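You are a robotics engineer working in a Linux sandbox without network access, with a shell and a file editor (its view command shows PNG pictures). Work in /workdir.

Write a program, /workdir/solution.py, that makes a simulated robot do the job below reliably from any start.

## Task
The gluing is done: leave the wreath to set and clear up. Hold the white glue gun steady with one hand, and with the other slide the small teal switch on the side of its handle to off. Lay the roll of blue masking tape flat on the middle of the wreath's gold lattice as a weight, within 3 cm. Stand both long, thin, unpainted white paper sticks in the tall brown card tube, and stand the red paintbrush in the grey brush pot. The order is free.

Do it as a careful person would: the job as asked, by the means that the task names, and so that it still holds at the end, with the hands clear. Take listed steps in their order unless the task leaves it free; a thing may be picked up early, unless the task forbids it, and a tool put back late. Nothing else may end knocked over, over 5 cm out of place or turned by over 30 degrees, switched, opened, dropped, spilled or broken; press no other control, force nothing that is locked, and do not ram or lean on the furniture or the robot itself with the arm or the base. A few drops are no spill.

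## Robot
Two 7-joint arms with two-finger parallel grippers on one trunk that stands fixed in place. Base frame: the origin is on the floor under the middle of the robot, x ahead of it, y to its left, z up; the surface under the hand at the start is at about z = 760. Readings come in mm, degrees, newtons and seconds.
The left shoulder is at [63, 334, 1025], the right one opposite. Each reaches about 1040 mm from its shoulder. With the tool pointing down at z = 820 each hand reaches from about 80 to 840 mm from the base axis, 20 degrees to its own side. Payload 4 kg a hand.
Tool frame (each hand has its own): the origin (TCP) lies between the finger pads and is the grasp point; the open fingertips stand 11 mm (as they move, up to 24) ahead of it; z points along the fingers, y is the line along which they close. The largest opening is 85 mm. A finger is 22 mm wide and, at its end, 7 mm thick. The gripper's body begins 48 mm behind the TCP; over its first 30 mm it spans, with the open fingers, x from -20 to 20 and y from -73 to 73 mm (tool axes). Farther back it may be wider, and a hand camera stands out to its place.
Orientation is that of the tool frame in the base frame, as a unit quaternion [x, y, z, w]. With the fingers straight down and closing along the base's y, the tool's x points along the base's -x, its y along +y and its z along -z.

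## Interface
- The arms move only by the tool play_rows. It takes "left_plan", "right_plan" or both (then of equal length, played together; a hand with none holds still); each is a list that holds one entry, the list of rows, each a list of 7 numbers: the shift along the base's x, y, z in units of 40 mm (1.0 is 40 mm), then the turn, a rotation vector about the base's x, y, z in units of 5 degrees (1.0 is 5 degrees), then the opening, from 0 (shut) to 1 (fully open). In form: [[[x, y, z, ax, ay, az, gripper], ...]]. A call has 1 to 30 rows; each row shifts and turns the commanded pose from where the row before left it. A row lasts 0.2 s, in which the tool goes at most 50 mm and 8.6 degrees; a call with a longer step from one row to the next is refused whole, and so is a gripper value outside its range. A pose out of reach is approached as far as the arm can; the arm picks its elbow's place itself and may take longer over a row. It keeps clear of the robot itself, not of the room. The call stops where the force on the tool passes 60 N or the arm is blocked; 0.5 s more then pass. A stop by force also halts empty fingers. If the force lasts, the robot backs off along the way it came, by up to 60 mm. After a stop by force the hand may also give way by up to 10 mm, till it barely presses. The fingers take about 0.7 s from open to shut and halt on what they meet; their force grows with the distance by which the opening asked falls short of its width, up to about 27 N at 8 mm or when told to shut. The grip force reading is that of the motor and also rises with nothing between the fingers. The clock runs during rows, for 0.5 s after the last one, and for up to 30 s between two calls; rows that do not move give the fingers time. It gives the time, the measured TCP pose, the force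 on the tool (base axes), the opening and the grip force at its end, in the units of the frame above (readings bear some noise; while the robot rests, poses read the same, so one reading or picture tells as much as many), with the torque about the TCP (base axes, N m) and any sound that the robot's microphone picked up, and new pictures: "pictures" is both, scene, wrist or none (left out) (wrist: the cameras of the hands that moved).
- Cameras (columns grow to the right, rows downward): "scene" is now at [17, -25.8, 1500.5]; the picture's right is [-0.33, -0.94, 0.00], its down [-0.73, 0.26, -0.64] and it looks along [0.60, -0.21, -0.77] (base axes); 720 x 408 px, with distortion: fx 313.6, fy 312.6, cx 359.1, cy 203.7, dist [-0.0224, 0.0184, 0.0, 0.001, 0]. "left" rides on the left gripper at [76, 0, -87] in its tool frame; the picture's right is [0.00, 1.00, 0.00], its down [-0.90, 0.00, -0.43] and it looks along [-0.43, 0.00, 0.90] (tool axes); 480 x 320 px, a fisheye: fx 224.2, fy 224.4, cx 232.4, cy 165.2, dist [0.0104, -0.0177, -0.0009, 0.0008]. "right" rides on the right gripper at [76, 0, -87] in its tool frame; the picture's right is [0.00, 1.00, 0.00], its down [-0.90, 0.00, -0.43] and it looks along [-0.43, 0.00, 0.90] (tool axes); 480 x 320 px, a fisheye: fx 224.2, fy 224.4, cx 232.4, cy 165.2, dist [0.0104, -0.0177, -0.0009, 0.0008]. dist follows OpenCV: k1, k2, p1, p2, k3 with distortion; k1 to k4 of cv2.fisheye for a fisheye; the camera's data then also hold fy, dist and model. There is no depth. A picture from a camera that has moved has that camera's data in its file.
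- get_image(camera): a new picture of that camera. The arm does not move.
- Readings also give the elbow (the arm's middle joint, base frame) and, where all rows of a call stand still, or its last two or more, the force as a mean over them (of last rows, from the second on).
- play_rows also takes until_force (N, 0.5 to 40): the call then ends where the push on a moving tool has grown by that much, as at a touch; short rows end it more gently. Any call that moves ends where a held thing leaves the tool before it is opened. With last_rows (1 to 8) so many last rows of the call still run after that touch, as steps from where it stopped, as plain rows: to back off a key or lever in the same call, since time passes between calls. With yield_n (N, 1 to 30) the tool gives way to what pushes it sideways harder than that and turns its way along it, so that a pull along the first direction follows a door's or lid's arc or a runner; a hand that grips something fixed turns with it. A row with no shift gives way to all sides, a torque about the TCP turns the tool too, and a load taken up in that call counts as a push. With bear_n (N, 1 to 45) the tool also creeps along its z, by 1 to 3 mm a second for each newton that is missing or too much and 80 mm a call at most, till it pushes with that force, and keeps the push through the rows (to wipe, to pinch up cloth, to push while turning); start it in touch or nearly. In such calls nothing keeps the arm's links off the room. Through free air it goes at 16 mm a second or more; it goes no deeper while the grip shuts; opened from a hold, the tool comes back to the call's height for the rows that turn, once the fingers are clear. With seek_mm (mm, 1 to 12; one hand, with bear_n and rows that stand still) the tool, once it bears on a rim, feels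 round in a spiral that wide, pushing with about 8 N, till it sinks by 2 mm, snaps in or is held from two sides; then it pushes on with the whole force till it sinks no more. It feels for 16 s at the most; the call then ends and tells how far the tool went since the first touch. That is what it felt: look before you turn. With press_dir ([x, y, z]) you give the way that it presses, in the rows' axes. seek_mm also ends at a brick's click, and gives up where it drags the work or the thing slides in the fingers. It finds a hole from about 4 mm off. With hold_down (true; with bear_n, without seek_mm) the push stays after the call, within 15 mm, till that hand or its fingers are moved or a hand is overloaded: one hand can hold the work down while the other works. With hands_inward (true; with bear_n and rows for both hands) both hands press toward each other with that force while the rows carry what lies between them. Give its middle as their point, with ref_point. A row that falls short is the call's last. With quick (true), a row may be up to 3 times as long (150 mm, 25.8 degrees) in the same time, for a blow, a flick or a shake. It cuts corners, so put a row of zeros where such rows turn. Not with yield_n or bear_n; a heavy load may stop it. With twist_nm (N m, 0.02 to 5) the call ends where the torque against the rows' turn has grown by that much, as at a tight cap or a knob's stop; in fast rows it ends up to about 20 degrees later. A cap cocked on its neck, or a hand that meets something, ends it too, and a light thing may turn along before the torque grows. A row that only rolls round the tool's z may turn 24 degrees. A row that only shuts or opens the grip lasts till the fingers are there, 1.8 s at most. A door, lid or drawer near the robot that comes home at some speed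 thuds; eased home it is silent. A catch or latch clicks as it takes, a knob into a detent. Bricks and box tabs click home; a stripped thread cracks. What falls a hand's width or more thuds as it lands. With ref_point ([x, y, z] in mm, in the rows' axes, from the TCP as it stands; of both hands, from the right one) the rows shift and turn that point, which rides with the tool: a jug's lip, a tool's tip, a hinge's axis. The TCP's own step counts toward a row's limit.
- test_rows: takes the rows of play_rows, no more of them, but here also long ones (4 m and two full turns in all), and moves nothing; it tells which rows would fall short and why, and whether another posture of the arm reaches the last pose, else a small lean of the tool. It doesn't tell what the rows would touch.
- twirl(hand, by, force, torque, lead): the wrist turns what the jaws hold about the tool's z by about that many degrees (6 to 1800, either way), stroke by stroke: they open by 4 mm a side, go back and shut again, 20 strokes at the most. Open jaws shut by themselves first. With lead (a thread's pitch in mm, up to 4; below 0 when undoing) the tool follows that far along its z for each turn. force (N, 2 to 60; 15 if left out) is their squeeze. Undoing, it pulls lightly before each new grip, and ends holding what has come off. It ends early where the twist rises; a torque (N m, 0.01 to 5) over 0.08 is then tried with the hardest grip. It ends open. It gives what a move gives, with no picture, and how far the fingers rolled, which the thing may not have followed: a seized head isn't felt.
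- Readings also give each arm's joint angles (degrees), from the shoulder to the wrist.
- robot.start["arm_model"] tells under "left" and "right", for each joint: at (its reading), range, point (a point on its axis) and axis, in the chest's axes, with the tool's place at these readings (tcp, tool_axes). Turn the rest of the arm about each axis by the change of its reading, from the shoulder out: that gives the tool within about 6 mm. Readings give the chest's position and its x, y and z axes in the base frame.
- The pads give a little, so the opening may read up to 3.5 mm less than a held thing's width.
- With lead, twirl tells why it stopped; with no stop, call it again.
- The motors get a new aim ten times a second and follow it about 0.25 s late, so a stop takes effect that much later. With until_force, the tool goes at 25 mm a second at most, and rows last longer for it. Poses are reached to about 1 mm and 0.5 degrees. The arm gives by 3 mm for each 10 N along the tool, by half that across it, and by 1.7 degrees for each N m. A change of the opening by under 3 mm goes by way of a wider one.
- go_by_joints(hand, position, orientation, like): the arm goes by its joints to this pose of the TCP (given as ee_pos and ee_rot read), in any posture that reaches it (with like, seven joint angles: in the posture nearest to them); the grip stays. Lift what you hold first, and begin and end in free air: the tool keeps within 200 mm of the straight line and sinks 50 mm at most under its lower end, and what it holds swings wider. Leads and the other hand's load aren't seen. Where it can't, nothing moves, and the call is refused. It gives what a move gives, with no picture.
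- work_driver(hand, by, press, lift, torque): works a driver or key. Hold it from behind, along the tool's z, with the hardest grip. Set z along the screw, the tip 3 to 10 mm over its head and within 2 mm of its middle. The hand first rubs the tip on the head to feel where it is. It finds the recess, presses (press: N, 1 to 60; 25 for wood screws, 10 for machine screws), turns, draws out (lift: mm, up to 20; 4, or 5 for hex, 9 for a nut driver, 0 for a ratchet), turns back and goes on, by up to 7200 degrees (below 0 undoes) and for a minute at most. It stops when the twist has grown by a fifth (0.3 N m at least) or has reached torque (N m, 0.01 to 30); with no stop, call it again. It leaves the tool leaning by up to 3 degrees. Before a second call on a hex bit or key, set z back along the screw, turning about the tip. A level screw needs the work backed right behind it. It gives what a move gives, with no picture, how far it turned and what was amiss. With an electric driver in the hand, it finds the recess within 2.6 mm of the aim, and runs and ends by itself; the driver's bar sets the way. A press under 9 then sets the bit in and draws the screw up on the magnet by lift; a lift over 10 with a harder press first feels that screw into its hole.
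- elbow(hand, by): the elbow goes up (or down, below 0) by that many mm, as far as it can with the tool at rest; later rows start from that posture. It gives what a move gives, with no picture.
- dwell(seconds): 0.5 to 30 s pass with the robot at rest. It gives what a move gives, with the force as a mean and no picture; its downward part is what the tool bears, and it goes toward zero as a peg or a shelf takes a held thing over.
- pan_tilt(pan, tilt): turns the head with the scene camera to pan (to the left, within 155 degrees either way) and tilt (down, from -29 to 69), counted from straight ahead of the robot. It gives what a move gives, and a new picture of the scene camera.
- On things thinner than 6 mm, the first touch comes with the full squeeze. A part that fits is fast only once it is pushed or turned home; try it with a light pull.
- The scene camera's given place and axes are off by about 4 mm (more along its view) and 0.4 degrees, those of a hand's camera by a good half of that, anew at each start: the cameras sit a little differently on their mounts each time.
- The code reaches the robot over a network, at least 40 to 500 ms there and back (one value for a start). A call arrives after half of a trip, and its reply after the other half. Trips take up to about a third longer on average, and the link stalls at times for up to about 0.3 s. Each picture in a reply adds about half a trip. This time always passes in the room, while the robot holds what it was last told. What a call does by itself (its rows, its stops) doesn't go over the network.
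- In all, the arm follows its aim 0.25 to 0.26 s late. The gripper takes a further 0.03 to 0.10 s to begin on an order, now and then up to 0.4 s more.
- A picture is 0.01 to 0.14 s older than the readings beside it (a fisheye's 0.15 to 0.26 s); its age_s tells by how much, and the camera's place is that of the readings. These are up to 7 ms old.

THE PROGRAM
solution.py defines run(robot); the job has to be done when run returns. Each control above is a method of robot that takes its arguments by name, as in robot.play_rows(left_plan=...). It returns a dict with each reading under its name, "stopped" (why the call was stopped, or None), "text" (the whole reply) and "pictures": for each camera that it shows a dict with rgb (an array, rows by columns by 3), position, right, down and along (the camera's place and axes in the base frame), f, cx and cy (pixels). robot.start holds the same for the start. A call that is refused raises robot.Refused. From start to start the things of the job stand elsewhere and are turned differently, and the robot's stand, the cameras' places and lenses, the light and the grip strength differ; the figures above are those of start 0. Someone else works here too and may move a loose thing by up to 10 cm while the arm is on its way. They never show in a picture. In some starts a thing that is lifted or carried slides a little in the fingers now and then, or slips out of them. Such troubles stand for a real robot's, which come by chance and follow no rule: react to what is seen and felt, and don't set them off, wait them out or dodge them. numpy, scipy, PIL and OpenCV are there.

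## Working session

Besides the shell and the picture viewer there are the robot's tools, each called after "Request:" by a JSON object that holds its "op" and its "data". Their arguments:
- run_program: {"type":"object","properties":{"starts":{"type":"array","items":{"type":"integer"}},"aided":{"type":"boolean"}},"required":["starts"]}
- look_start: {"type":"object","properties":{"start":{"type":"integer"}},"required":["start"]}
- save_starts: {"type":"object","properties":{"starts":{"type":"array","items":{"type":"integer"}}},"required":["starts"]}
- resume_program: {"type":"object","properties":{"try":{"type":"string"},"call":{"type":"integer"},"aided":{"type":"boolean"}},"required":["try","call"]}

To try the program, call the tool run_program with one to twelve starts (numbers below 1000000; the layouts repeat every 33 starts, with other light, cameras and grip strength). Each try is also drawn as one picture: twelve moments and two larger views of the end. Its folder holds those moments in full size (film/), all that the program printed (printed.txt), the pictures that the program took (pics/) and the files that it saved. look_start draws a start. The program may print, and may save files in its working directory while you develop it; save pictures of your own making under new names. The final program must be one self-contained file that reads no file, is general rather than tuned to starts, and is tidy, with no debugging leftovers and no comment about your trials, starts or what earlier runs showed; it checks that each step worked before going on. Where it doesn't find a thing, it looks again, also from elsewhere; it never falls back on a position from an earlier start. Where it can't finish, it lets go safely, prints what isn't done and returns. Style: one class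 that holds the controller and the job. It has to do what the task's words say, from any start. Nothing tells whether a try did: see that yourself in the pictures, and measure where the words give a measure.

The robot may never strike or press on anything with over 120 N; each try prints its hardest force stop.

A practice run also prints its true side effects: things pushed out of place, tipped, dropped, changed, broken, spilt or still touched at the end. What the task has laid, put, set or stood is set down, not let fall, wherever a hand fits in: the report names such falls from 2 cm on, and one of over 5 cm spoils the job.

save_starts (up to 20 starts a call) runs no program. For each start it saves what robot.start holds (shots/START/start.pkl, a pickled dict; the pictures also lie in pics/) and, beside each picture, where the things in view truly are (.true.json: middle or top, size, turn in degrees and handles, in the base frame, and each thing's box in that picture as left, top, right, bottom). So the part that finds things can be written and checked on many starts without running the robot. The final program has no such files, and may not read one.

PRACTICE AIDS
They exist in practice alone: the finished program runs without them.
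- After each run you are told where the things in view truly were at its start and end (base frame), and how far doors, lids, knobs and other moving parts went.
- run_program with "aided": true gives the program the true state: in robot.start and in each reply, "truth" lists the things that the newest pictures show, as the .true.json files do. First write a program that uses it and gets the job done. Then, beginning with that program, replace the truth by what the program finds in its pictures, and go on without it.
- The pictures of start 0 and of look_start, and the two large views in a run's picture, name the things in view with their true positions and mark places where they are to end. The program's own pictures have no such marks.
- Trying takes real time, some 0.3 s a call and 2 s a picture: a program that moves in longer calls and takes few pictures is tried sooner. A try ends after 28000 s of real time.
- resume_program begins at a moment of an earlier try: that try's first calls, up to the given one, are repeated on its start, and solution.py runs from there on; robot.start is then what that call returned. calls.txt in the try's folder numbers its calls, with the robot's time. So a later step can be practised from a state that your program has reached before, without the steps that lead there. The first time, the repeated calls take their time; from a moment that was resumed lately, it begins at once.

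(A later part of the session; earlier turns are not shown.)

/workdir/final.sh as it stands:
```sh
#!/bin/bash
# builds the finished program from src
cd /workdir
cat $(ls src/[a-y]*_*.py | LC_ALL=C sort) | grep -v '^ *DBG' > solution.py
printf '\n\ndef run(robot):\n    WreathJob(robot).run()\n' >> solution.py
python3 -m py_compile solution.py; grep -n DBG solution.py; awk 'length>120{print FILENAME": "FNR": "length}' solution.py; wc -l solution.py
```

```bash
cd /workdir; d=$(ls -d runs/* | tail -1); grep -E "find_jammed|held_swing|PRINT|touch|STOP|w0.0" $d/log.txt | cut -c1-150; ./final.sh; cp solution.py final_v5.py; diff final_v4.py final_v5.py; grep -nE "open\(|pickle|truth|DBG" solution.py
```

```text
  ? 3 hand find_jammed  [[417,500],[328,347]] q 1.40 -120.15 51.78 -0.44
  ? 4 hand find_jammed  [[423,496],[334,350]] q 1.41 -121.48 49.26 6.22
  ? 5 head held_swing brush 4.1 q 0.97
  ? 6 head held_swing brush 6.8 q 0.97
  ? 7 head held_swing brush 5.7 q 0.89
#40 t=294.1 play l [409.3, 457.0, 907.3] F[0.9, -0.4, 0.0] w9.1 g22.8 {'until_force': 2.0} touch
  ? 10 hand find_jammed  None q 1.39 295.93 33.70 0.00
PRINT True
1472 solution.py
58a59
> STANDING_LEAN = 40.0                                    # a brush that leans more doesn't reach the pot's floor
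230a232,240
> def jammed_path(brush, swing):
>     """The way to a brush that lies aslant in the pot, this far from square to it, and on out of the pot with it."""
>     along = unit(brush[1] - brush[0])
>     axes = tool_axes(bearing(along), np.degrees(np.arcsin(along[2])) + swing)
>     grip = brush[0] + RODS["brush"]["held"] * along - (ROD_DEPTH - 7) * axes[:, 2]
>     return [(grip - back * axes[:, 2] + out * along + rise * UP, axes)
>             for back, out, rise in ((120, 0, 0), (30, 0, 0), (0, 0, 0), (0, 12, 0), (0, 12, 100))]
> 
> 
668a679,699
> def find_jammed(picture, centre, facing, least_lean=STANDING_LEAN):
>     """The ends of the brush that leans this way in the pot, if it lies aslant with its foot caught on the wall."""
>     def lines(fits):        # from its facing, its lean and how far it passes by the pot's middle
>         facings, leans, aside = np.radians(fits[:, :1]), np.radians(fits[:, 1:2]), fits[:, 2:]
>         outward = np.hstack([np.cos(facings), np.sin(facings)]) @ LEVEL
>         along, across = np.sin(leans) * outward + np.cos(leans) * UP, np.cross(UP, outward)
>         half_chord = np.sqrt((HOLDER_RADIUS - 6.5) ** 2 - aside ** 2)
>         on_rim = centre + (HOLDER_HEIGHT["pot"] + 1) * UP + half_chord * outward + aside * across
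>         return (part[:, None] for part in (on_rim - 2 * half_chord / np.sin(leans) * along, along, across))
> 
>     def score(fits):
>         foot, along, across = lines(fits)
>         return sum(weight * line_score(picture, layer, foot + np.linspace(*part, 16)[:, None] * along, 11 * across, 0.9)
>                    for layer, part, weight in (("red", (40, 130), 0.5), ("red", (130, 168), 0.5),
>                                                ("red", (174, 235), -0.8), ("tan", (196, 220), 0.5)))
> 
>     fit, quality = best_fit(score, facing + np.arange(-24, 25.0, 2), np.arange(24, 76.0, 2), np.arange(-16, 17.0, 4))
>     foot, along, _ = (part[0] for part in lines(fit[None]))
>     return foot + [[0], [RODS["brush"]["length"]]] * along if quality > 0.6 and fit[1] > least_lean else None
> 
> 
832a864,867
>     def best_hand(self, paths, penalties, **scene):
>         plans = [(self.best_posture(hand, paths, penalties, **scene), hand) for hand in HANDS]
>         return min((choice[0] if choice else np.inf, hand) for choice, hand in plans)[1]
> 
936d970
< 
955,956c989
<         plans = [(self.best_posture(hand, paths, penalties, carried=hand_balls(FULL_OPENING)), hand) for hand in HANDS]
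<         _, hand = min((choice[0] if choice else np.inf, hand) for choice, hand in plans)
---
>         hand = self.best_hand(paths, penalties, carried=hand_balls(FULL_OPENING))
1148c1181,1184
<                 self.look_into(kind)
---
>                 jammed = self.look_into(kind)
>                 if jammed is not None:
>                     self.restand_brush(jammed)
>                     continue
1163c1199
<         """Look down into the holder with a hand's camera, and note the rods that stand in it."""
---
>         """Look down into the holder from a hand, and note the rods that stand in it. Tells a jammed brush, if any."""
1166,1167c1202,1204
<         found = self.close_look(hand, holder, find_standing, kind, self.holders[holder])
<         self.holders[holder], self.leaning[kind] = found
---
>         centre, facings = self.close_look(hand, holder, find_standing, kind, self.holders[holder])
>         jammed = find_jammed(self.photo(hand), centre, facings[0]) if kind == "brush" and facings else None
>         self.holders[holder], self.leaning[kind] = centre, facings if jammed is None else []
1169a1207,1229
>         return jammed
> 
>     def restand_brush(self, brush):
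>         """Take the brush out of the pot in which it lies aslant, and stand it there anew."""
>         swings, penalties = (0, -15, -30), (0, 2, 4)
>         paths = [jammed_path(brush, swing) for swing in swings]
>         hand = self.best_hand(paths, penalties, carried=hand_balls(40))
>         self.grip(hand, 40)
>         floor, self.floor = self.floor, brush[1, 2]                # the arm stays above the brush on its way
>         swing = swings[self.reach(hand, paths, penalties, floor=floor)]
>         self.floor = floor
>         brush = self.close_look(hand, "brush", find_jammed, self.holders["pot"], bearing(brush[1] - brush[0]), 0)
>         path = jammed_path(brush, swing)
>         self.glide(hand, path[1], speed=80)
>         if self.move(hand, path[2], until_force=3) or not 3.5 < self.grip(hand, 0) < 11:
>             self.release(hand, 40)
>             self.glide(hand, path[0])
>             raise RuntimeError("the fingers missed the brush")
>         self.load[hand], self.taken_at[hand] = held_rod("brush", RODS["brush"]["held"], swing), self.pose(hand)
>         for pose in path[3:]:
>             self.glide(hand, pose, speed=60)
>         self.check_load(hand)
>         self.set_rod(hand, "brush", swing)
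1287c1347
<     def enter_holder(self, hand, kind):
---
>     def enter_holder(self, hand, kind, swing):
1289c1349
<         holder, swing = RODS[kind]["holder"], 0.0
---
>         holder = RODS[kind]["holder"]
1310c1370
<     def set_rod(self, hand, kind):
---
>     def set_rod(self, hand, kind, swing=0.0):
1312c1372
<         above, _, deep, leaned = self.enter_holder(hand, kind)[:4]
---
>         above, _, deep, leaned = self.enter_holder(hand, kind, swing)[:4]
```

Request:
{"op": "run_program", "data": {"starts": [1061,1062,1063,1064,1065,1066,1067,1068,1069,1070,1071,1072]}}

```text
start 1061: the program ran to its end; ended at 459 s after 223 calls; force stops 0; side effects: none; picture: runs/040_start1061/film.png
truly, at the start (base frame, mm): glue gun middle [628.0, 286.0, 779.0], turned -89.0 degrees; masking tape middle [608.0, -291.0, 772.0], turned 83.0 degrees; lattice top [834.0, 12.0, 788.0], turned -90.0 degrees; unpainted paper stick middle [356.0, 0.0, 763.0], turned 94.0 degrees; tall card tube middle [411.0, -360.0, 870.0], turned -39.0 degrees; unpainted paper stick middle [480.0, -50.0, 763.0], turned -90.0 degrees; art brush middle [569.0, 16.0, 765.0], turned 124.0 degrees; brush pot middle [334.0, 392.0, 809.0], turned -154.0 degrees
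truly, at the end (base frame, mm): glue gun middle [629.0, 283.0, 778.0], turned -87.0 degrees; masking tape middle [837.0, 4.0, 801.0], turned 120.0 degrees; lattice top [834.0, 12.0, 788.0], turned -90.0 degrees; unpainted paper stick middle [395.0, -387.0, 969.0], turned 77.0 degrees; tall card tube middle [411.0, -360.0, 870.0], turned -39.0 degrees; unpainted paper stick middle [400.0, -389.0, 968.0], turned -105.0 degrees; art brush middle [309.0, 408.0, 857.0], turned 145.0 degrees; brush pot middle [334.0, 392.0, 809.0], turned -154.0 degrees
truly, parts that move: first fern leaf tip turns from -60 (shut) to 60 (open) degrees: -0 at the start, -0 to -0 on the way, -0 at the end; first fern leaf middle turns from -60 (shut) to 60 (open) degrees: 0 at the start, 0 to 0 on the way, 0 at the end; second fern leaf tip turns from -60 (shut) to 60 (open) degrees: -0 at the start, -0 to -0 on the way, -0 at the end; second fern leaf middle turns from -60 (shut) to 60 (open) degrees: -0 at the start, -0 to -0 on the way, -0 at the end; third fern leaf middle turns from -60 (shut) to 60 (open) degrees: 0 at the start, 0 to 0 on the way, 0 at the end; glue gun trigger turns from 0 (shut) to 20 (open) degrees: -0 at the start, -0 to -0 on the way, -0 at the end; glue gun switch slides from 0 (shut) to 7 (open) mm: 7 at the start, -0 to 7 on the way, -0 at the end; fitted glue stick slides from 0 (shut) to 88 (open) mm: 22 at the start, 22 to 22 on the way, 22 at the end
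stand_rods: the fingers missed the brush
All done.

start 1062: the program ran to its end; ended at 467 s after 235 calls; force stops 0; side effects: none; picture: runs/040_start1062/film.png
truly, at the start (base frame, mm): glue gun middle [628.0, 236.0, 779.0], turned -89.0 degrees; masking tape middle [605.0, -338.0, 772.0], turned 68.0 degrees; lattice top [834.0, -38.0, 788.0], turned -90.0 degrees; unpainted paper stick middle [425.0, -111.0, 763.0], turned 96.0 degrees; tall card tube middle [448.0, -396.0, 870.0], turned -27.0 degrees; unpainted paper stick middle [484.0, 83.0, 763.0], turned -96.0 degrees; art brush middle [583.0, -110.0, 765.0], turned -80.0 degrees; brush pot middle [338.0, 40.0, 809.0], turned -105.0 degrees
truly, at the end (base frame, mm): glue gun middle [631.0, 235.0, 779.0], turned -86.0 degrees; masking tape middle [839.0, -49.0, 801.0], turned 106.0 degrees; lattice top [834.0, -38.0, 788.0], turned -90.0 degrees; unpainted paper stick middle [439.0, -427.0, 969.0], turned 92.0 degrees; tall card tube middle [448.0, -396.0, 870.0], turned -27.0 degrees; unpainted paper stick middle [445.0, -425.0, 965.0], turned -91.0 degrees; art brush middle [318.0, 61.0, 857.0], turned 135.0 degrees; brush pot middle [338.0, 40.0, 809.0], turned -105.0 degrees
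truly, parts that move: first fern leaf middle turns from -60 (shut) to 60 (open) degrees: 0 at the start, 0 to 0 on the way, 0 at the end; first fern leaf tip turns from -60 (shut) to 60 (open) degrees: -0 at the start, -0 to -0 on the way, -0 at the end; glue gun trigger turns from 0 (shut) to 20 (open) degrees: -0 at the start, -0 to -0 on the way, -0 at the end; fitted glue stick slides from 0 (shut) to 88 (open) mm: 22 at the start, 22 to 22 on the way, 22 at the end; wire stand turns from 0 (shut) to 115 (open) degrees: 0 at the start, 0 to 0 on the way, 0 at the end; glue gun switch slides from 0 (shut) to 7 (open) mm: 7 at the start, -0 to 7 on the way, -0 at the end; wire hanging loop turns from 0 (shut) to 120 (open) degrees: -0 at the start, -0 to -0 on the way, -0 at the end; fourth tuft of red petals turns from -35 (shut) to 65 (open) degrees: 0 at the start, 0 to 0 on the way, 0 at the end
All done.

start 1063: the program ran to its end; ended at 442 s after 211 calls; force stops 0; side effects: none; picture: runs/040_start1063/film.png
truly, at the start (base frame, mm): glue gun middle [628.0, 286.0, 779.0], turned -89.0 degrees; masking tape middle [667.0, -288.0, 772.0], turned -127.0 degrees; lattice top [834.0, 12.0, 788.0], turned -90.0 degrees; unpainted paper stick middle [338.0, -70.0, 763.0], turned 81.0 degrees; tall card tube middle [353.0, -457.0, 870.0], turned -135.0 degrees; unpainted paper stick middle [480.0, -50.0, 763.0], turned -90.0 degrees; art brush middle [585.0, 11.0, 765.0], turned -120.0 degrees; brush pot middle [408.0, 336.0, 809.0], turned -127.0 degrees
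truly, at the end (base frame, mm): glue gun middle [630.0, 288.0, 778.0], turned -87.0 degrees; masking tape middle [844.0, 10.0, 801.0], turned -103.0 degrees; lattice top [834.0, 12.0, 788.0], turned -90.0 degrees; unpainted paper stick middle [357.0, -425.0, 970.0], turned 67.0 degrees; tall card tube middle [353.0, -457.0, 870.0], turned -135.0 degrees; unpainted paper stick middle [366.0, -429.0, 968.0], turned -125.0 degrees; art brush middle [404.0, 306.0, 857.0], turned -92.0 degrees; brush pot middle [408.0, 336.0, 809.0], turned -127.0 degrees
truly, parts that move: first fern leaf tip turns from -60 (shut) to 60 (open) degrees: -0 at the start, -0 to -0 on the way, -0 at the end; first fern leaf middle turns from -60 (shut) to 60 (open) degrees: 0 at the start, 0 to 0 on the way, 0 at the end; second fern leaf tip turns from -60 (shut) to 60 (open) degrees: -0 at the start, -0 to -0 on the way, -0 at the end; glue gun trigger turns from 0 (shut) to 20 (open) degrees: -0 at the start, -0 to -0 on the way, -0 at the end; glue gun switch slides from 0 (shut) to 7 (open) mm: 7 at the start, -0 to 7 on the way, -0 at the end; fitted glue stick slides from 0 (shut) to 88 (open) mm: 22 at the start, 22 to 22 on the way, 22 at the end; wire stand turns from 0 (shut) to 115 (open) degrees: 0 at the start, 0 to 0 on the way, 0 at the end; wire hanging loop turns from 0 (shut) to 120 (open) degrees: -0 at the start, -0 to -0 on the way, -0 at the end
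All done.

start 1064: the program ran to its end; ended at 442 s after 234 calls; force stops 0; side effects: none; picture: runs/040_start1064/film.png
truly, at the start (base frame, mm): glue gun middle [628.0, 336.0, 779.0], turned -89.0 degrees; masking tape middle [893.0, -272.0, 772.0], turned 63.0 degrees; lattice top [834.0, 62.0, 788.0], turned -90.0 degrees; unpainted paper stick middle [345.0, -51.0, 763.0], turned -76.0 degrees; tall card tube middle [383.0, -452.0, 870.0], turned 119.0 degrees; unpainted paper stick middle [505.0, -33.0, 763.0], turned 96.0 degrees; art brush middle [581.0, 18.0, 765.0], turned 75.0 degrees; brush pot middle [439.0, 479.0, 809.0], turned 153.0 degrees
truly, at the end (base frame, mm): glue gun middle [628.0, 336.0, 779.0], turned -89.0 degrees; masking tape middle [839.0, 57.0, 801.0], turned 87.0 degrees; lattice top [834.0, 62.0, 788.0], turned -90.0 degrees; unpainted paper stick middle [388.0, -421.0, 969.0], turned 68.0 degrees; tall card tube middle [383.0, -452.0, 870.0], turned 119.0 degrees; unpainted paper stick middle [395.0, -422.0, 970.0], turned 61.0 degrees; art brush middle [438.0, 509.0, 857.0], turned 93.0 degrees; brush pot middle [439.0, 479.0, 809.0], turned 153.0 degrees
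truly, parts that move: first fern leaf middle turns from -60 (shut) to 60 (open) degrees: 0 at the start, 0 to 0 on the way, 0 at the end; first fern leaf tip turns from -60 (shut) to 60 (open) degrees: -0 at the start, -0 to -0 on the way, -0 at the end; third fern leaf middle turns from -60 (shut) to 60 (open) degrees: 0 at the start, 0 to 0 on the way, 0 at the end; second fern leaf tip turns from -60 (shut) to 60 (open) degrees: -0 at the start, -0 to -0 on the way, -0 at the end; glue gun trigger turns from 0 (shut) to 20 (open) degrees: -0 at the start, -0 to -0 on the way, -0 at the end; fitted glue stick slides from 0 (shut) to 88 (open) mm: 22 at the start, 22 to 22 on the way, 22 at the end; glue gun switch slides from 0 (shut) to 7 (open) mm: 7 at the start, -0 to 7 on the way, -0 at the end; wire stand turns from 0 (shut) to 115 (open) degrees: 0 at the start, 0 to 0 on the way, 0 at the end
stand_rods: the right arm was stopped: stopped (right hand): the held thing left the tool; the commanded pose is now the measured one
All done.

start 1065: the program ran to its end; ended at 414 s after 207 calls; force stops 0; side effects: none; picture: runs/040_start1065/film.png
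truly, at the start (base frame, mm): glue gun middle [578.0, 236.0, 779.0], turned -89.0 degrees; masking tape middle [691.0, -335.0, 772.0], turned 154.0 degrees; lattice top [784.0, -38.0, 788.0], turned -90.0 degrees; unpainted paper stick middle [314.0, -264.0, 763.0], turned -97.0 degrees; tall card tube middle [470.0, -509.0, 870.0], turned -102.0 degrees; unpainted paper stick middle [429.0, -84.0, 763.0], turned 98.0 degrees; art brush middle [512.0, -174.0, 765.0], turned -107.0 degrees; brush pot middle [377.0, 281.0, 809.0], turned -55.0 degrees
truly, at the end (base frame, mm): glue gun middle [579.0, 234.0, 779.0], turned -88.0 degrees; masking tape middle [794.0, -42.0, 801.0], turned -154.0 degrees; lattice top [784.0, -38.0, 788.0], turned -90.0 degrees; unpainted paper stick middle [485.0, -481.0, 969.0], turned -135.0 degrees; tall card tube middle [470.0, -509.0, 870.0], turned -102.0 degrees; unpainted paper stick middle [490.0, -485.0, 968.0], turned 45.0 degrees; art brush middle [364.0, 254.0, 857.0], turned -108.0 degrees; brush pot middle [377.0, 281.0, 809.0], turned -55.0 degrees
truly, parts that move: glue gun trigger turns from 0 (shut) to 20 (open) degrees: -0 at the start, -0 to -0 on the way, -0 at the end; fitted glue stick slides from 0 (shut) to 88 (open) mm: 22 at the start, 22 to 22 on the way, 22 at the end; wire stand turns from 0 (shut) to 115 (open) degrees: 0 at the start, 0 to 0 on the way, 0 at the end; glue gun switch slides from 0 (shut) to 7 (open) mm: 7 at the start, -0 to 7 on the way, -0 at the end; wire hanging loop turns from 0 (shut) to 120 (open) degrees: -0 at the start, -0 to -0 on the way, -0 at the end; second fern leaf middle turns from -60 (shut) to 60 (open) degrees: -0 at the start, -0 to -0 on the way, -0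 at the end; first fern leaf middle turns from -60 (shut) to 60 (open) degrees: 0 at the start, 0 to 0 on the way, 0 at the end; fourth tuft of red petals turns from -35 (shut) to 65 (open) degrees: 0 at the start, 0 to 0 on the way, 0 at the end
All done.

start 1066: the program ran to its end; ended at 437 s after 230 calls; force stops 0; side effects: none; picture: runs/040_start1066/film.png
truly, at the start (base frame, mm): glue gun middle [578.0, 336.0, 779.0], turned -89.0 degrees; masking tape middle [681.0, -245.0, 772.0], turned -31.0 degrees; lattice top [784.0, 62.0, 788.0], turned -90.0 degrees; unpainted paper stick middle [390.0, 52.0, 763.0], turned -95.0 degrees; tall card tube middle [536.0, -180.0, 870.0], turned 73.0 degrees; unpainted paper stick middle [430.0, 0.0, 763.0], turned -90.0 degrees; art brush middle [534.0, -9.0, 765.0], turned 51.0 degrees; brush pot middle [353.0, 501.0, 809.0], turned -176.0 degrees
truly, at the end (base frame, mm): glue gun middle [580.0, 336.0, 778.0], turned -87.0 degrees; masking tape middle [794.0, 60.0, 801.0], turned -64.0 degrees; lattice top [784.0, 62.0, 788.0], turned -90.0 degrees; unpainted paper stick middle [537.0, -211.0, 967.0], turned -82.0 degrees; tall card tube middle [536.0, -180.0, 870.0], turned 73.0 degrees; unpainted paper stick middle [527.0, -211.0, 969.0], turned 89.0 degrees; art brush middle [337.0, 525.0, 856.0], turned 124.0 degrees; brush pot middle [353.0, 501.0, 809.0], turned -176.0 degrees
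truly, parts that move: first fern leaf middle turns from -60 (shut) to 60 (open) degrees: 0 at the start, 0 to 0 on the way, 0 at the end; second fern leaf middle turns from -60 (shut) to 60 (open) degrees: -0 at the start, -0 to -0 on the way, -0 at the end; first fern leaf tip turns from -60 (shut) to 60 (open) degrees: -0 at the start, -0 to -0 on the way, -0 at the end; third fern leaf middle turns from -60 (shut) to 60 (open) degrees: 0 at the start, 0 to 0 on the way, 0 at the end; second fern leaf tip turns from -60 (shut) to 60 (open) degrees: -0 at the start, -0 to -0 on the way, -0 at the end; third fern leaf tip turns from -60 (shut) to 60 (open) degrees: -0 at the start, -0 to -0 on the way, -0 at the end; glue gun trigger turns from 0 (shut) to 20 (open) degrees: -0 at the start, -0 to -0 on the way, -0 at the end; glue gun switch slides from 0 (shut) to 7 (open) mm: 7 at the start, -0 to 7 on the way, -0 at the end
All done.

start 1067: the program ran to its end; ended at 457 s after 232 calls; force stops 0; side effects: none; picture: runs/040_start1067/film.png
truly, at the start (base frame, mm): glue gun middle [578.0, 236.0, 779.0], turned -89.0 degrees; masking tape middle [771.0, -406.0, 772.0], turned 111.0 degrees; lattice top [784.0, -38.0, 788.0], turned -90.0 degrees; unpainted paper stick middle [300.0, -194.0, 763.0], turned -104.0 degrees; tall card tube middle [391.0, -517.0, 870.0], turned -133.0 degrees; unpainted paper stick middle [430.0, -100.0, 763.0], turned -90.0 degrees; art brush middle [546.0, 24.0, 765.0], turned 110.0 degrees; brush pot middle [406.0, 185.0, 809.0], turned -130.0 degrees
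truly, at the end (base frame, mm): glue gun middle [578.0, 236.0, 779.0], turned -89.0 degrees; glue gun switch middle [592.0, 292.0, 792.0], slid to -0.0 (shut 0.0, open 7.0); masking tape middle [787.0, -45.0, 801.0], turned 159.0 degrees; lattice top [784.0, -38.0, 788.0], turned -90.0 degrees; unpainted paper stick middle [407.0, -491.0, 968.0], turned -133.0 degrees; tall card tube middle [391.0, -517.0, 870.0], turned -133.0 degrees; unpainted paper stick middle [401.0, -486.0, 969.0], turned 47.0 degrees; art brush middle [383.0, 204.0, 856.0], turned 140.0 degrees; brush pot middle [406.0, 185.0, 809.0], turned -130.0 degrees
truly, parts that move: first fern leaf middle turns from -60 (shut) to 60 (open) degrees: 0 at the start, 0 to 0 on the way, 0 at the end; first fern leaf tip turns from -60 (shut) to 60 (open) degrees: -0 at the start, -0 to -0 on the way, -0 at the end; second fern leaf tip turns from -60 (shut) to 60 (open) degrees: -0 at the start, -0 to -0 on the way, -0 at the end; second fern leaf middle turns from -60 (shut) to 60 (open) degrees: -0 at the start, -0 to -0 on the way, -0 at the end; glue gun trigger turns from 0 (shut) to 20 (open) degrees: -0 at the start, -0 to -0 on the way, -0 at the end; fitted glue stick slides from 0 (shut) to 88 (open) mm: 22 at the start, 22 to 22 on the way, 22 at the end; wire stand turns from 0 (shut) to 115 (open) degrees: 0 at the start, 0 to 0 on the way, 0 at the end; glue gun switch slides from 0 (shut) to 7 (open) mm: 7 at the start, -0 to 7 on the way, -0 at the end
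All done.

start 1068: the program ran to its end; ended at 372 s after 210 calls; force stops 0; side effects: none; picture: runs/040_start1068/film.png
truly, at the start (base frame, mm): glue gun middle [628.0, 286.0, 779.0], turned -89.0 degrees; masking tape middle [762.0, -281.0, 772.0], turned -175.0 degrees; lattice top [834.0, 12.0, 788.0], turned -90.0 degrees; unpainted paper stick middle [399.0, -244.0, 763.0], turned 86.0 degrees; tall card tube middle [514.0, -501.0, 870.0], turned -36.0 degrees; unpainted paper stick middle [558.0, -96.0, 763.0], turned -113.0 degrees; art brush middle [451.0, -96.0, 765.0], turned 92.0 degrees; brush pot middle [343.0, 309.0, 809.0], turned -70.0 degrees
truly, at the end (base frame, mm): glue gun middle [630.0, 281.0, 779.0], turned -85.0 degrees; masking tape middle [840.0, 5.0, 801.0], turned -115.0 degrees; lattice top [834.0, 12.0, 788.0], turned -90.0 degrees; unpainted paper stick middle [540.0, -483.0, 969.0], turned 53.0 degrees; tall card tube middle [514.0, -501.0, 870.0], turned -36.0 degrees; unpainted paper stick middle [535.0, -480.0, 966.0], turned -127.0 degrees; art brush middle [319.0, 326.0, 857.0], turned 140.0 degrees; brush pot middle [343.0, 309.0, 809.0], turned -70.0 degrees
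truly, parts that move: first fern leaf tip turns from -60 (shut) to 60 (open) degrees: -0 at the start, -0 to -0 on the way, -0 at the end; first fern leaf middle turns from -60 (shut) to 60 (open) degrees: 0 at the start, 0 to 0 on the way, 0 at the end; second fern leaf tip turns from -60 (shut) to 60 (open) degrees: -0 at the start, -0 to -0 on the way, -0 at the end; second fern leaf middle turns from -60 (shut) to 60 (open) degrees: -0 at the start, -0 to -0 on the way, -0 at the end; glue gun trigger turns from 0 (shut) to 20 (open) degrees: -0 at the start, -0 to -0 on the way, -0 at the end; glue gun switch slides from 0 (shut) to 7 (open) mm: 7 at the start, -0 to 7 on the way, -0 at the end; fitted glue stick slides from 0 (shut) to 88 (open) mm: 22 at the start, 22 to 22 on the way, 22 at the end; wire stand turns from 0 (shut) to 115 (open) degrees: 0 at the start, 0 to 0 on the way, 0 at the end
All done.

start 1069: the program ran to its end; ended at 493 s after 224 calls; force stops 0; side effects: none; picture: runs/040_start1069/film.png
truly, at the start (base frame, mm): glue gun middle [628.0, 336.0, 779.0], turned -89.0 degrees; masking tape middle [730.0, -247.0, 772.0], turned 107.0 degrees; lattice top [834.0, 62.0, 788.0], turned -90.0 degrees; unpainted paper stick middle [392.0, 103.0, 763.0], turned 80.0 degrees; tall card tube middle [344.0, -358.0, 870.0], turned -30.0 degrees; unpainted paper stick middle [480.0, 0.0, 763.0], turned -90.0 degrees; art brush middle [576.0, 50.0, 765.0], turned 126.0 degrees; brush pot middle [426.0, 548.0, 809.0], turned 43.0 degrees
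truly, at the end (base frame, mm): glue gun middle [628.0, 334.0, 779.0], turned -88.0 degrees; masking tape middle [846.0, 60.0, 801.0], turned 119.0 degrees; lattice top [834.0, 62.0, 788.0], turned -90.0 degrees; unpainted paper stick middle [322.0, -381.0, 968.0], turned 68.0 degrees; tall card tube middle [344.0, -358.0, 870.0], turned -30.0 degrees; unpainted paper stick middle [328.0, -381.0, 963.0], turned -114.0 degrees; art brush middle [420.0, 577.0, 857.0], turned 105.0 degrees; brush pot middle [426.0, 548.0, 809.0], turned 43.0 degrees
truly, parts that move: first fern leaf middle turns from -60 (shut) to 60 (open) degrees: 0 at the start, 0 to 0 on the way, 0 at the end; first fern leaf tip turns from -60 (shut) to 60 (open) degrees: -0 at the start, -0 to -0 on the way, -0 at the end; third fern leaf middle turns from -60 (shut) to 60 (open) degrees: 0 at the start, 0 to 0 on the way, 0 at the end; second fern leaf tip turns from -60 (shut) to 60 (open) degrees: -0 at the start, -0 to -0 on the way, -0 at the end; glue gun trigger turns from 0 (shut) to 20 (open) degrees: -0 at the start, -0 to -0 on the way, -0 at the end; glue gun switch slides from 0 (shut) to 7 (open) mm: 7 at the start, -0 to 7 on the way, -0 at the end; fitted glue stick slides from 0 (shut) to 88 (open) mm: 22 at the start, 22 to 22 on the way, 22 at the end; wire stand turns from 0 (shut) to 115 (open) degrees: 0 at the start, 0 to 0 on the way, 0 at the end
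stand_rods: the left hand was stopped: stopped in row 6 (left hand): the held thing left the tool; the commanded pose is now the measured one
All done.

start 1070: the program ran to its end; ended at 378 s after 206 calls; force stops 0; side effects: none; picture: runs/040_start1070/film.png
truly, at the start (base frame, mm): glue gun middle [628.0, 236.0, 779.0], turned -89.0 degrees; masking tape middle [616.0, -330.0, 772.0], turned -127.0 degrees; lattice top [834.0, -38.0, 788.0], turned -90.0 degrees; unpainted paper stick middle [450.0, -91.0, 763.0], turned -92.0 degrees; tall card tube middle [393.0, -523.0, 870.0], turned 19.0 degrees; unpainted paper stick middle [351.0, -145.0, 763.0], turned 81.0 degrees; art brush middle [571.0, -9.0, 765.0], turned -111.0 degrees; brush pot middle [440.0, 263.0, 809.0], turned 130.0 degrees
truly, at the end (base frame, mm): glue gun middle [629.0, 232.0, 779.0], turned -86.0 degrees; masking tape middle [839.0, -33.0, 801.0], turned -108.0 degrees; lattice top [834.0, -38.0, 788.0], turned -90.0 degrees; unpainted paper stick middle [413.0, -499.0, 968.0], turned -139.0 degrees; tall card tube middle [393.0, -523.0, 870.0], turned 19.0 degrees; unpainted paper stick middle [408.0, -495.0, 970.0], turned 39.0 degrees; art brush middle [438.0, 234.0, 857.0], turned -101.0 degrees; brush pot middle [440.0, 263.0, 809.0], turned 130.0 degrees
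truly, parts that move: first fern leaf middle turns from -60 (shut) to 60 (open) degrees: 0 at the start, 0 to 0 on the way, 0 at the end; first fern leaf tip turns from -60 (shut) to 60 (open) degrees: -0 at the start, -0 to -0 on the way, -0 at the end; second fern leaf tip turns from -60 (shut) to 60 (open) degrees: -0 at the start, -0 to -0 on the way, -0 at the end; glue gun trigger turns from 0 (shut) to 20 (open) degrees: -0 at the start, -0 to -0 on the way, -0 at the end; glue gun switch slides from 0 (shut) to 7 (open) mm: 7 at the start, -0 to 7 on the way, -0 at the end; fitted glue stick slides from 0 (shut) to 88 (open) mm: 22 at the start, 22 to 22 on the way, 22 at the end; wire stand turns from 0 (shut) to 115 (open) degrees: 0 at the start, 0 to 0 on the way, 0 at the end; wire hanging loop turns from 0 (shut) to 120 (open) degrees: -0 at the start, -0 to -0 on the way, -0 at the end
All done.

start 1071: the program ran to its end; ended at 573 s after 285 calls; force stops 0; side effects: none; picture: runs/040_start1071/film.png
truly, at the start (base frame, mm): glue gun middle [678.0, 236.0, 779.0], turned -89.0 degrees; masking tape middle [751.0, -360.0, 772.0], turned 179.0 degrees; lattice top [884.0, -38.0, 788.0], turned -90.0 degrees; unpainted paper stick middle [408.0, -223.0, 763.0], turned -95.0 degrees; tall card tube middle [456.0, -549.0, 870.0], turned 91.0 degrees; unpainted paper stick middle [545.0, 53.0, 763.0], turned -85.0 degrees; art brush middle [636.0, -81.0, 765.0], turned 66.0 degrees; brush pot middle [506.0, 454.0, 809.0], turned -3.0 degrees
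truly, at the end (base frame, mm): glue gun middle [681.0, 235.0, 779.0], turned -86.0 degrees; masking tape middle [893.0, -45.0, 801.0], turned -106.0 degrees; lattice top [884.0, -38.0, 788.0], turned -90.0 degrees; unpainted paper stick middle [485.0, -539.0, 968.0], turned -133.0 degrees; tall card tube middle [456.0, -549.0, 870.0], turned 91.0 degrees; unpainted paper stick middle [468.0, -557.0, 971.0], turned -153.0 degrees; art brush middle [502.0, 483.0, 857.0], turned 95.0 degrees; brush pot middle [506.0, 454.0, 809.0], turned -3.0 degrees
truly, parts that move: first fern leaf middle turns from -60 (shut) to 60 (open) degrees: 0 at the start, 0 to 0 on the way, 0 at the end; glue gun trigger turns from 0 (shut) to 20 (open) degrees: -0 at the start, -0 to -0 on the way, -0 at the end; glue gun switch slides from 0 (shut) to 7 (open) mm: 7 at the start, -0 to 7 on the way, -0 at the end; fitted glue stick slides from 0 (shut) to 88 (open) mm: 22 at the start, 22 to 22 on the way, 22 at the end; wire stand turns from 0 (shut) to 115 (open) degrees: 0 at the start, 0 to 0 on the way, 0 at the end; wire hanging loop turns from 0 (shut) to 120 (open) degrees: -0 at the start, -0 to -0 on the way, -0 at the end; first fern leaf tip turns from -60 (shut) to 60 (open) degrees: -0 at the start, -0 to -0 on the way, -0 at the end; second fern leaf middle turns from -60 (shut) to 60 (open) degrees: -0 at the start, -0 to -0 on the way, -0 at the end
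weight_lattice: the right hand was stopped: stopped in row 6 (right hand): the held thing left the tool; the commanded pose is now the measured one
stand_rods: the right arm was stopped: stopped (right hand): the held thing left the tool; the commanded pose is now the measured one
All done.

start 1072: the program ran to its end; ended at 405 s after 206 calls; force stops 0; side effects: none; picture: runs/040_start1072/film.png
truly, at the start (base frame, mm): glue gun middle [628.0, 286.0, 779.0], turned -89.0 degrees; masking tape middle [601.0, -288.0, 772.0], turned -155.0 degrees; lattice top [834.0, 12.0, 788.0], turned -90.0 degrees; unpainted paper stick middle [350.0, -58.0, 763.0], turned -93.0 degrees; tall card tube middle [553.0, -528.0, 870.0], turned -113.0 degrees; unpainted paper stick middle [500.0, -20.0, 763.0], turned -89.0 degrees; art brush middle [414.0, -125.0, 765.0], turned 82.0 degrees; brush pot middle [440.0, 331.0, 809.0], turned -112.0 degrees
truly, at the end (base frame, mm): glue gun middle [630.0, 284.0, 778.0], turned -85.0 degrees; masking tape middle [836.0, 7.0, 801.0], turned -121.0 degrees; lattice top [834.0, 12.0, 788.0], turned -90.0 degrees; unpainted paper stick middle [584.0, -523.0, 969.0], turned 172.0 degrees; tall card tube middle [553.0, -528.0, 870.0], turned -113.0 degrees; unpainted paper stick middle [574.0, -507.0, 964.0], turned -170.0 degrees; art brush middle [421.0, 355.0, 857.0], turned 125.0 degrees; brush pot middle [440.0, 331.0, 809.0], turned -111.0 degrees
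truly, parts that move: first fern leaf tip turns from -60 (shut) to 60 (open) degrees: -0 at the start, -0 to -0 on the way, -0 at the end; first fern leaf middle turns from -60 (shut) to 60 (open) degrees: 0 at the start, 0 to 0 on the way, 0 at the end; second fern leaf tip turns from -60 (shut) to 60 (open) degrees: -0 at the start, -0 to -0 on the way, -0 at the end; glue gun trigger turns from 0 (shut) to 20 (open) degrees: -0 at the start, -0 to -0 on the way, -0 at the end; fitted glue stick slides from 0 (shut) to 88 (open) mm: 22 at the start, 22 to 22 on the way, 22 at the end; glue gun switch slides from 0 (shut) to 7 (open) mm: 7 at the start, -0 to 7 on the way, -0 at the end; wire stand turns from 0 (shut) to 115 (open) degrees: 0 at the start, 0 to 0 on the way, 0 at the end; wire hanging loop turns from 0 (shut) to 120 (open) degrees: -0 at the start, -0 to -0 on the way, -0 at the end
All done.
```

View /workdir/runs/040_start1071/film.png

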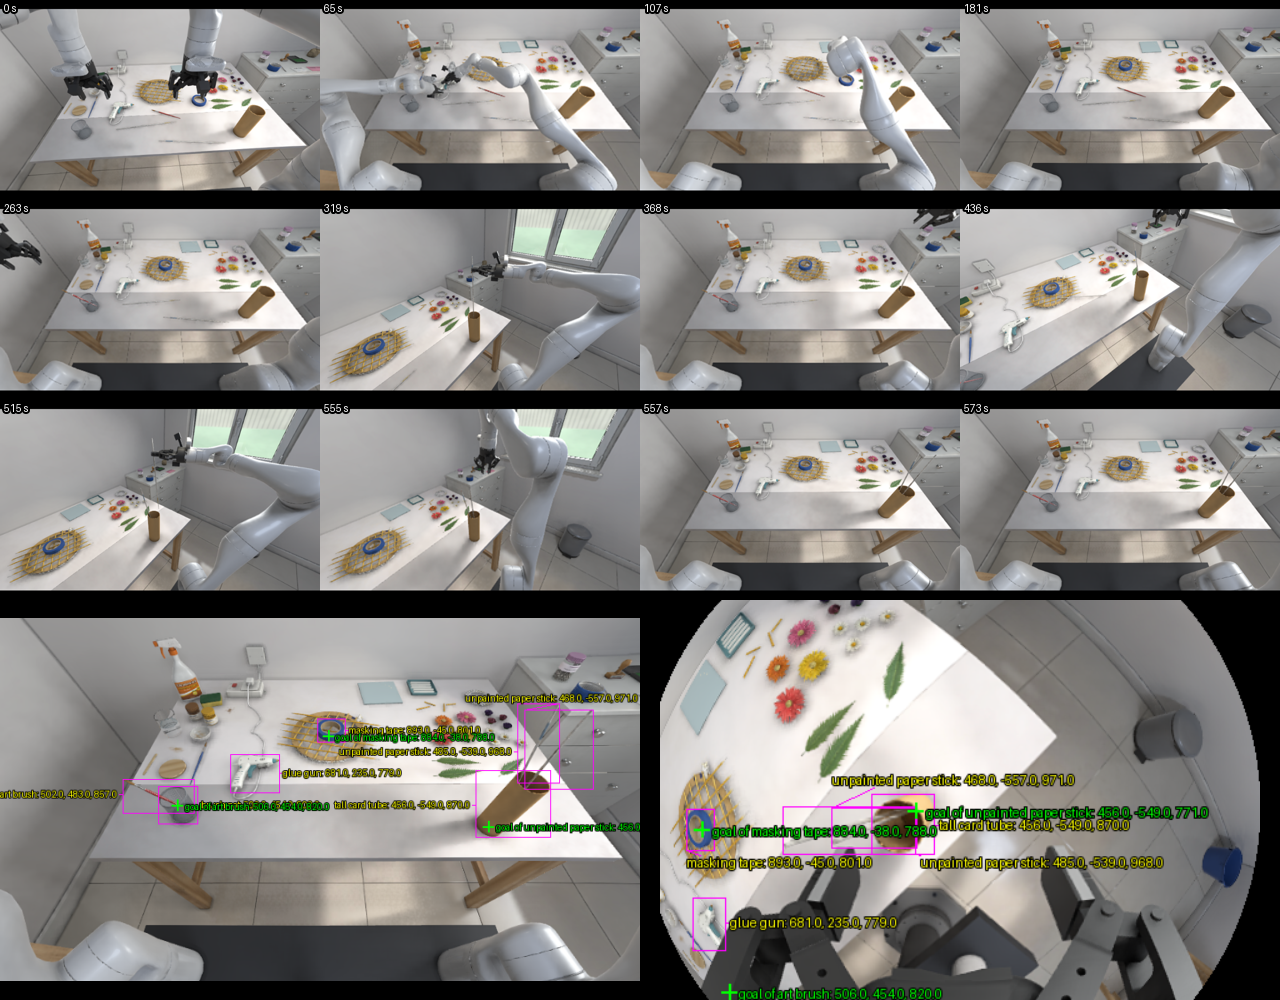

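```bash
cd /workdir; cmp solution.py final_v5.py && cmp solution.py runs/040_start1072/solution.py && echo same; tail -4 solution.py
```

```text
same


def run(robot):
    WreathJob(robot).run()
```

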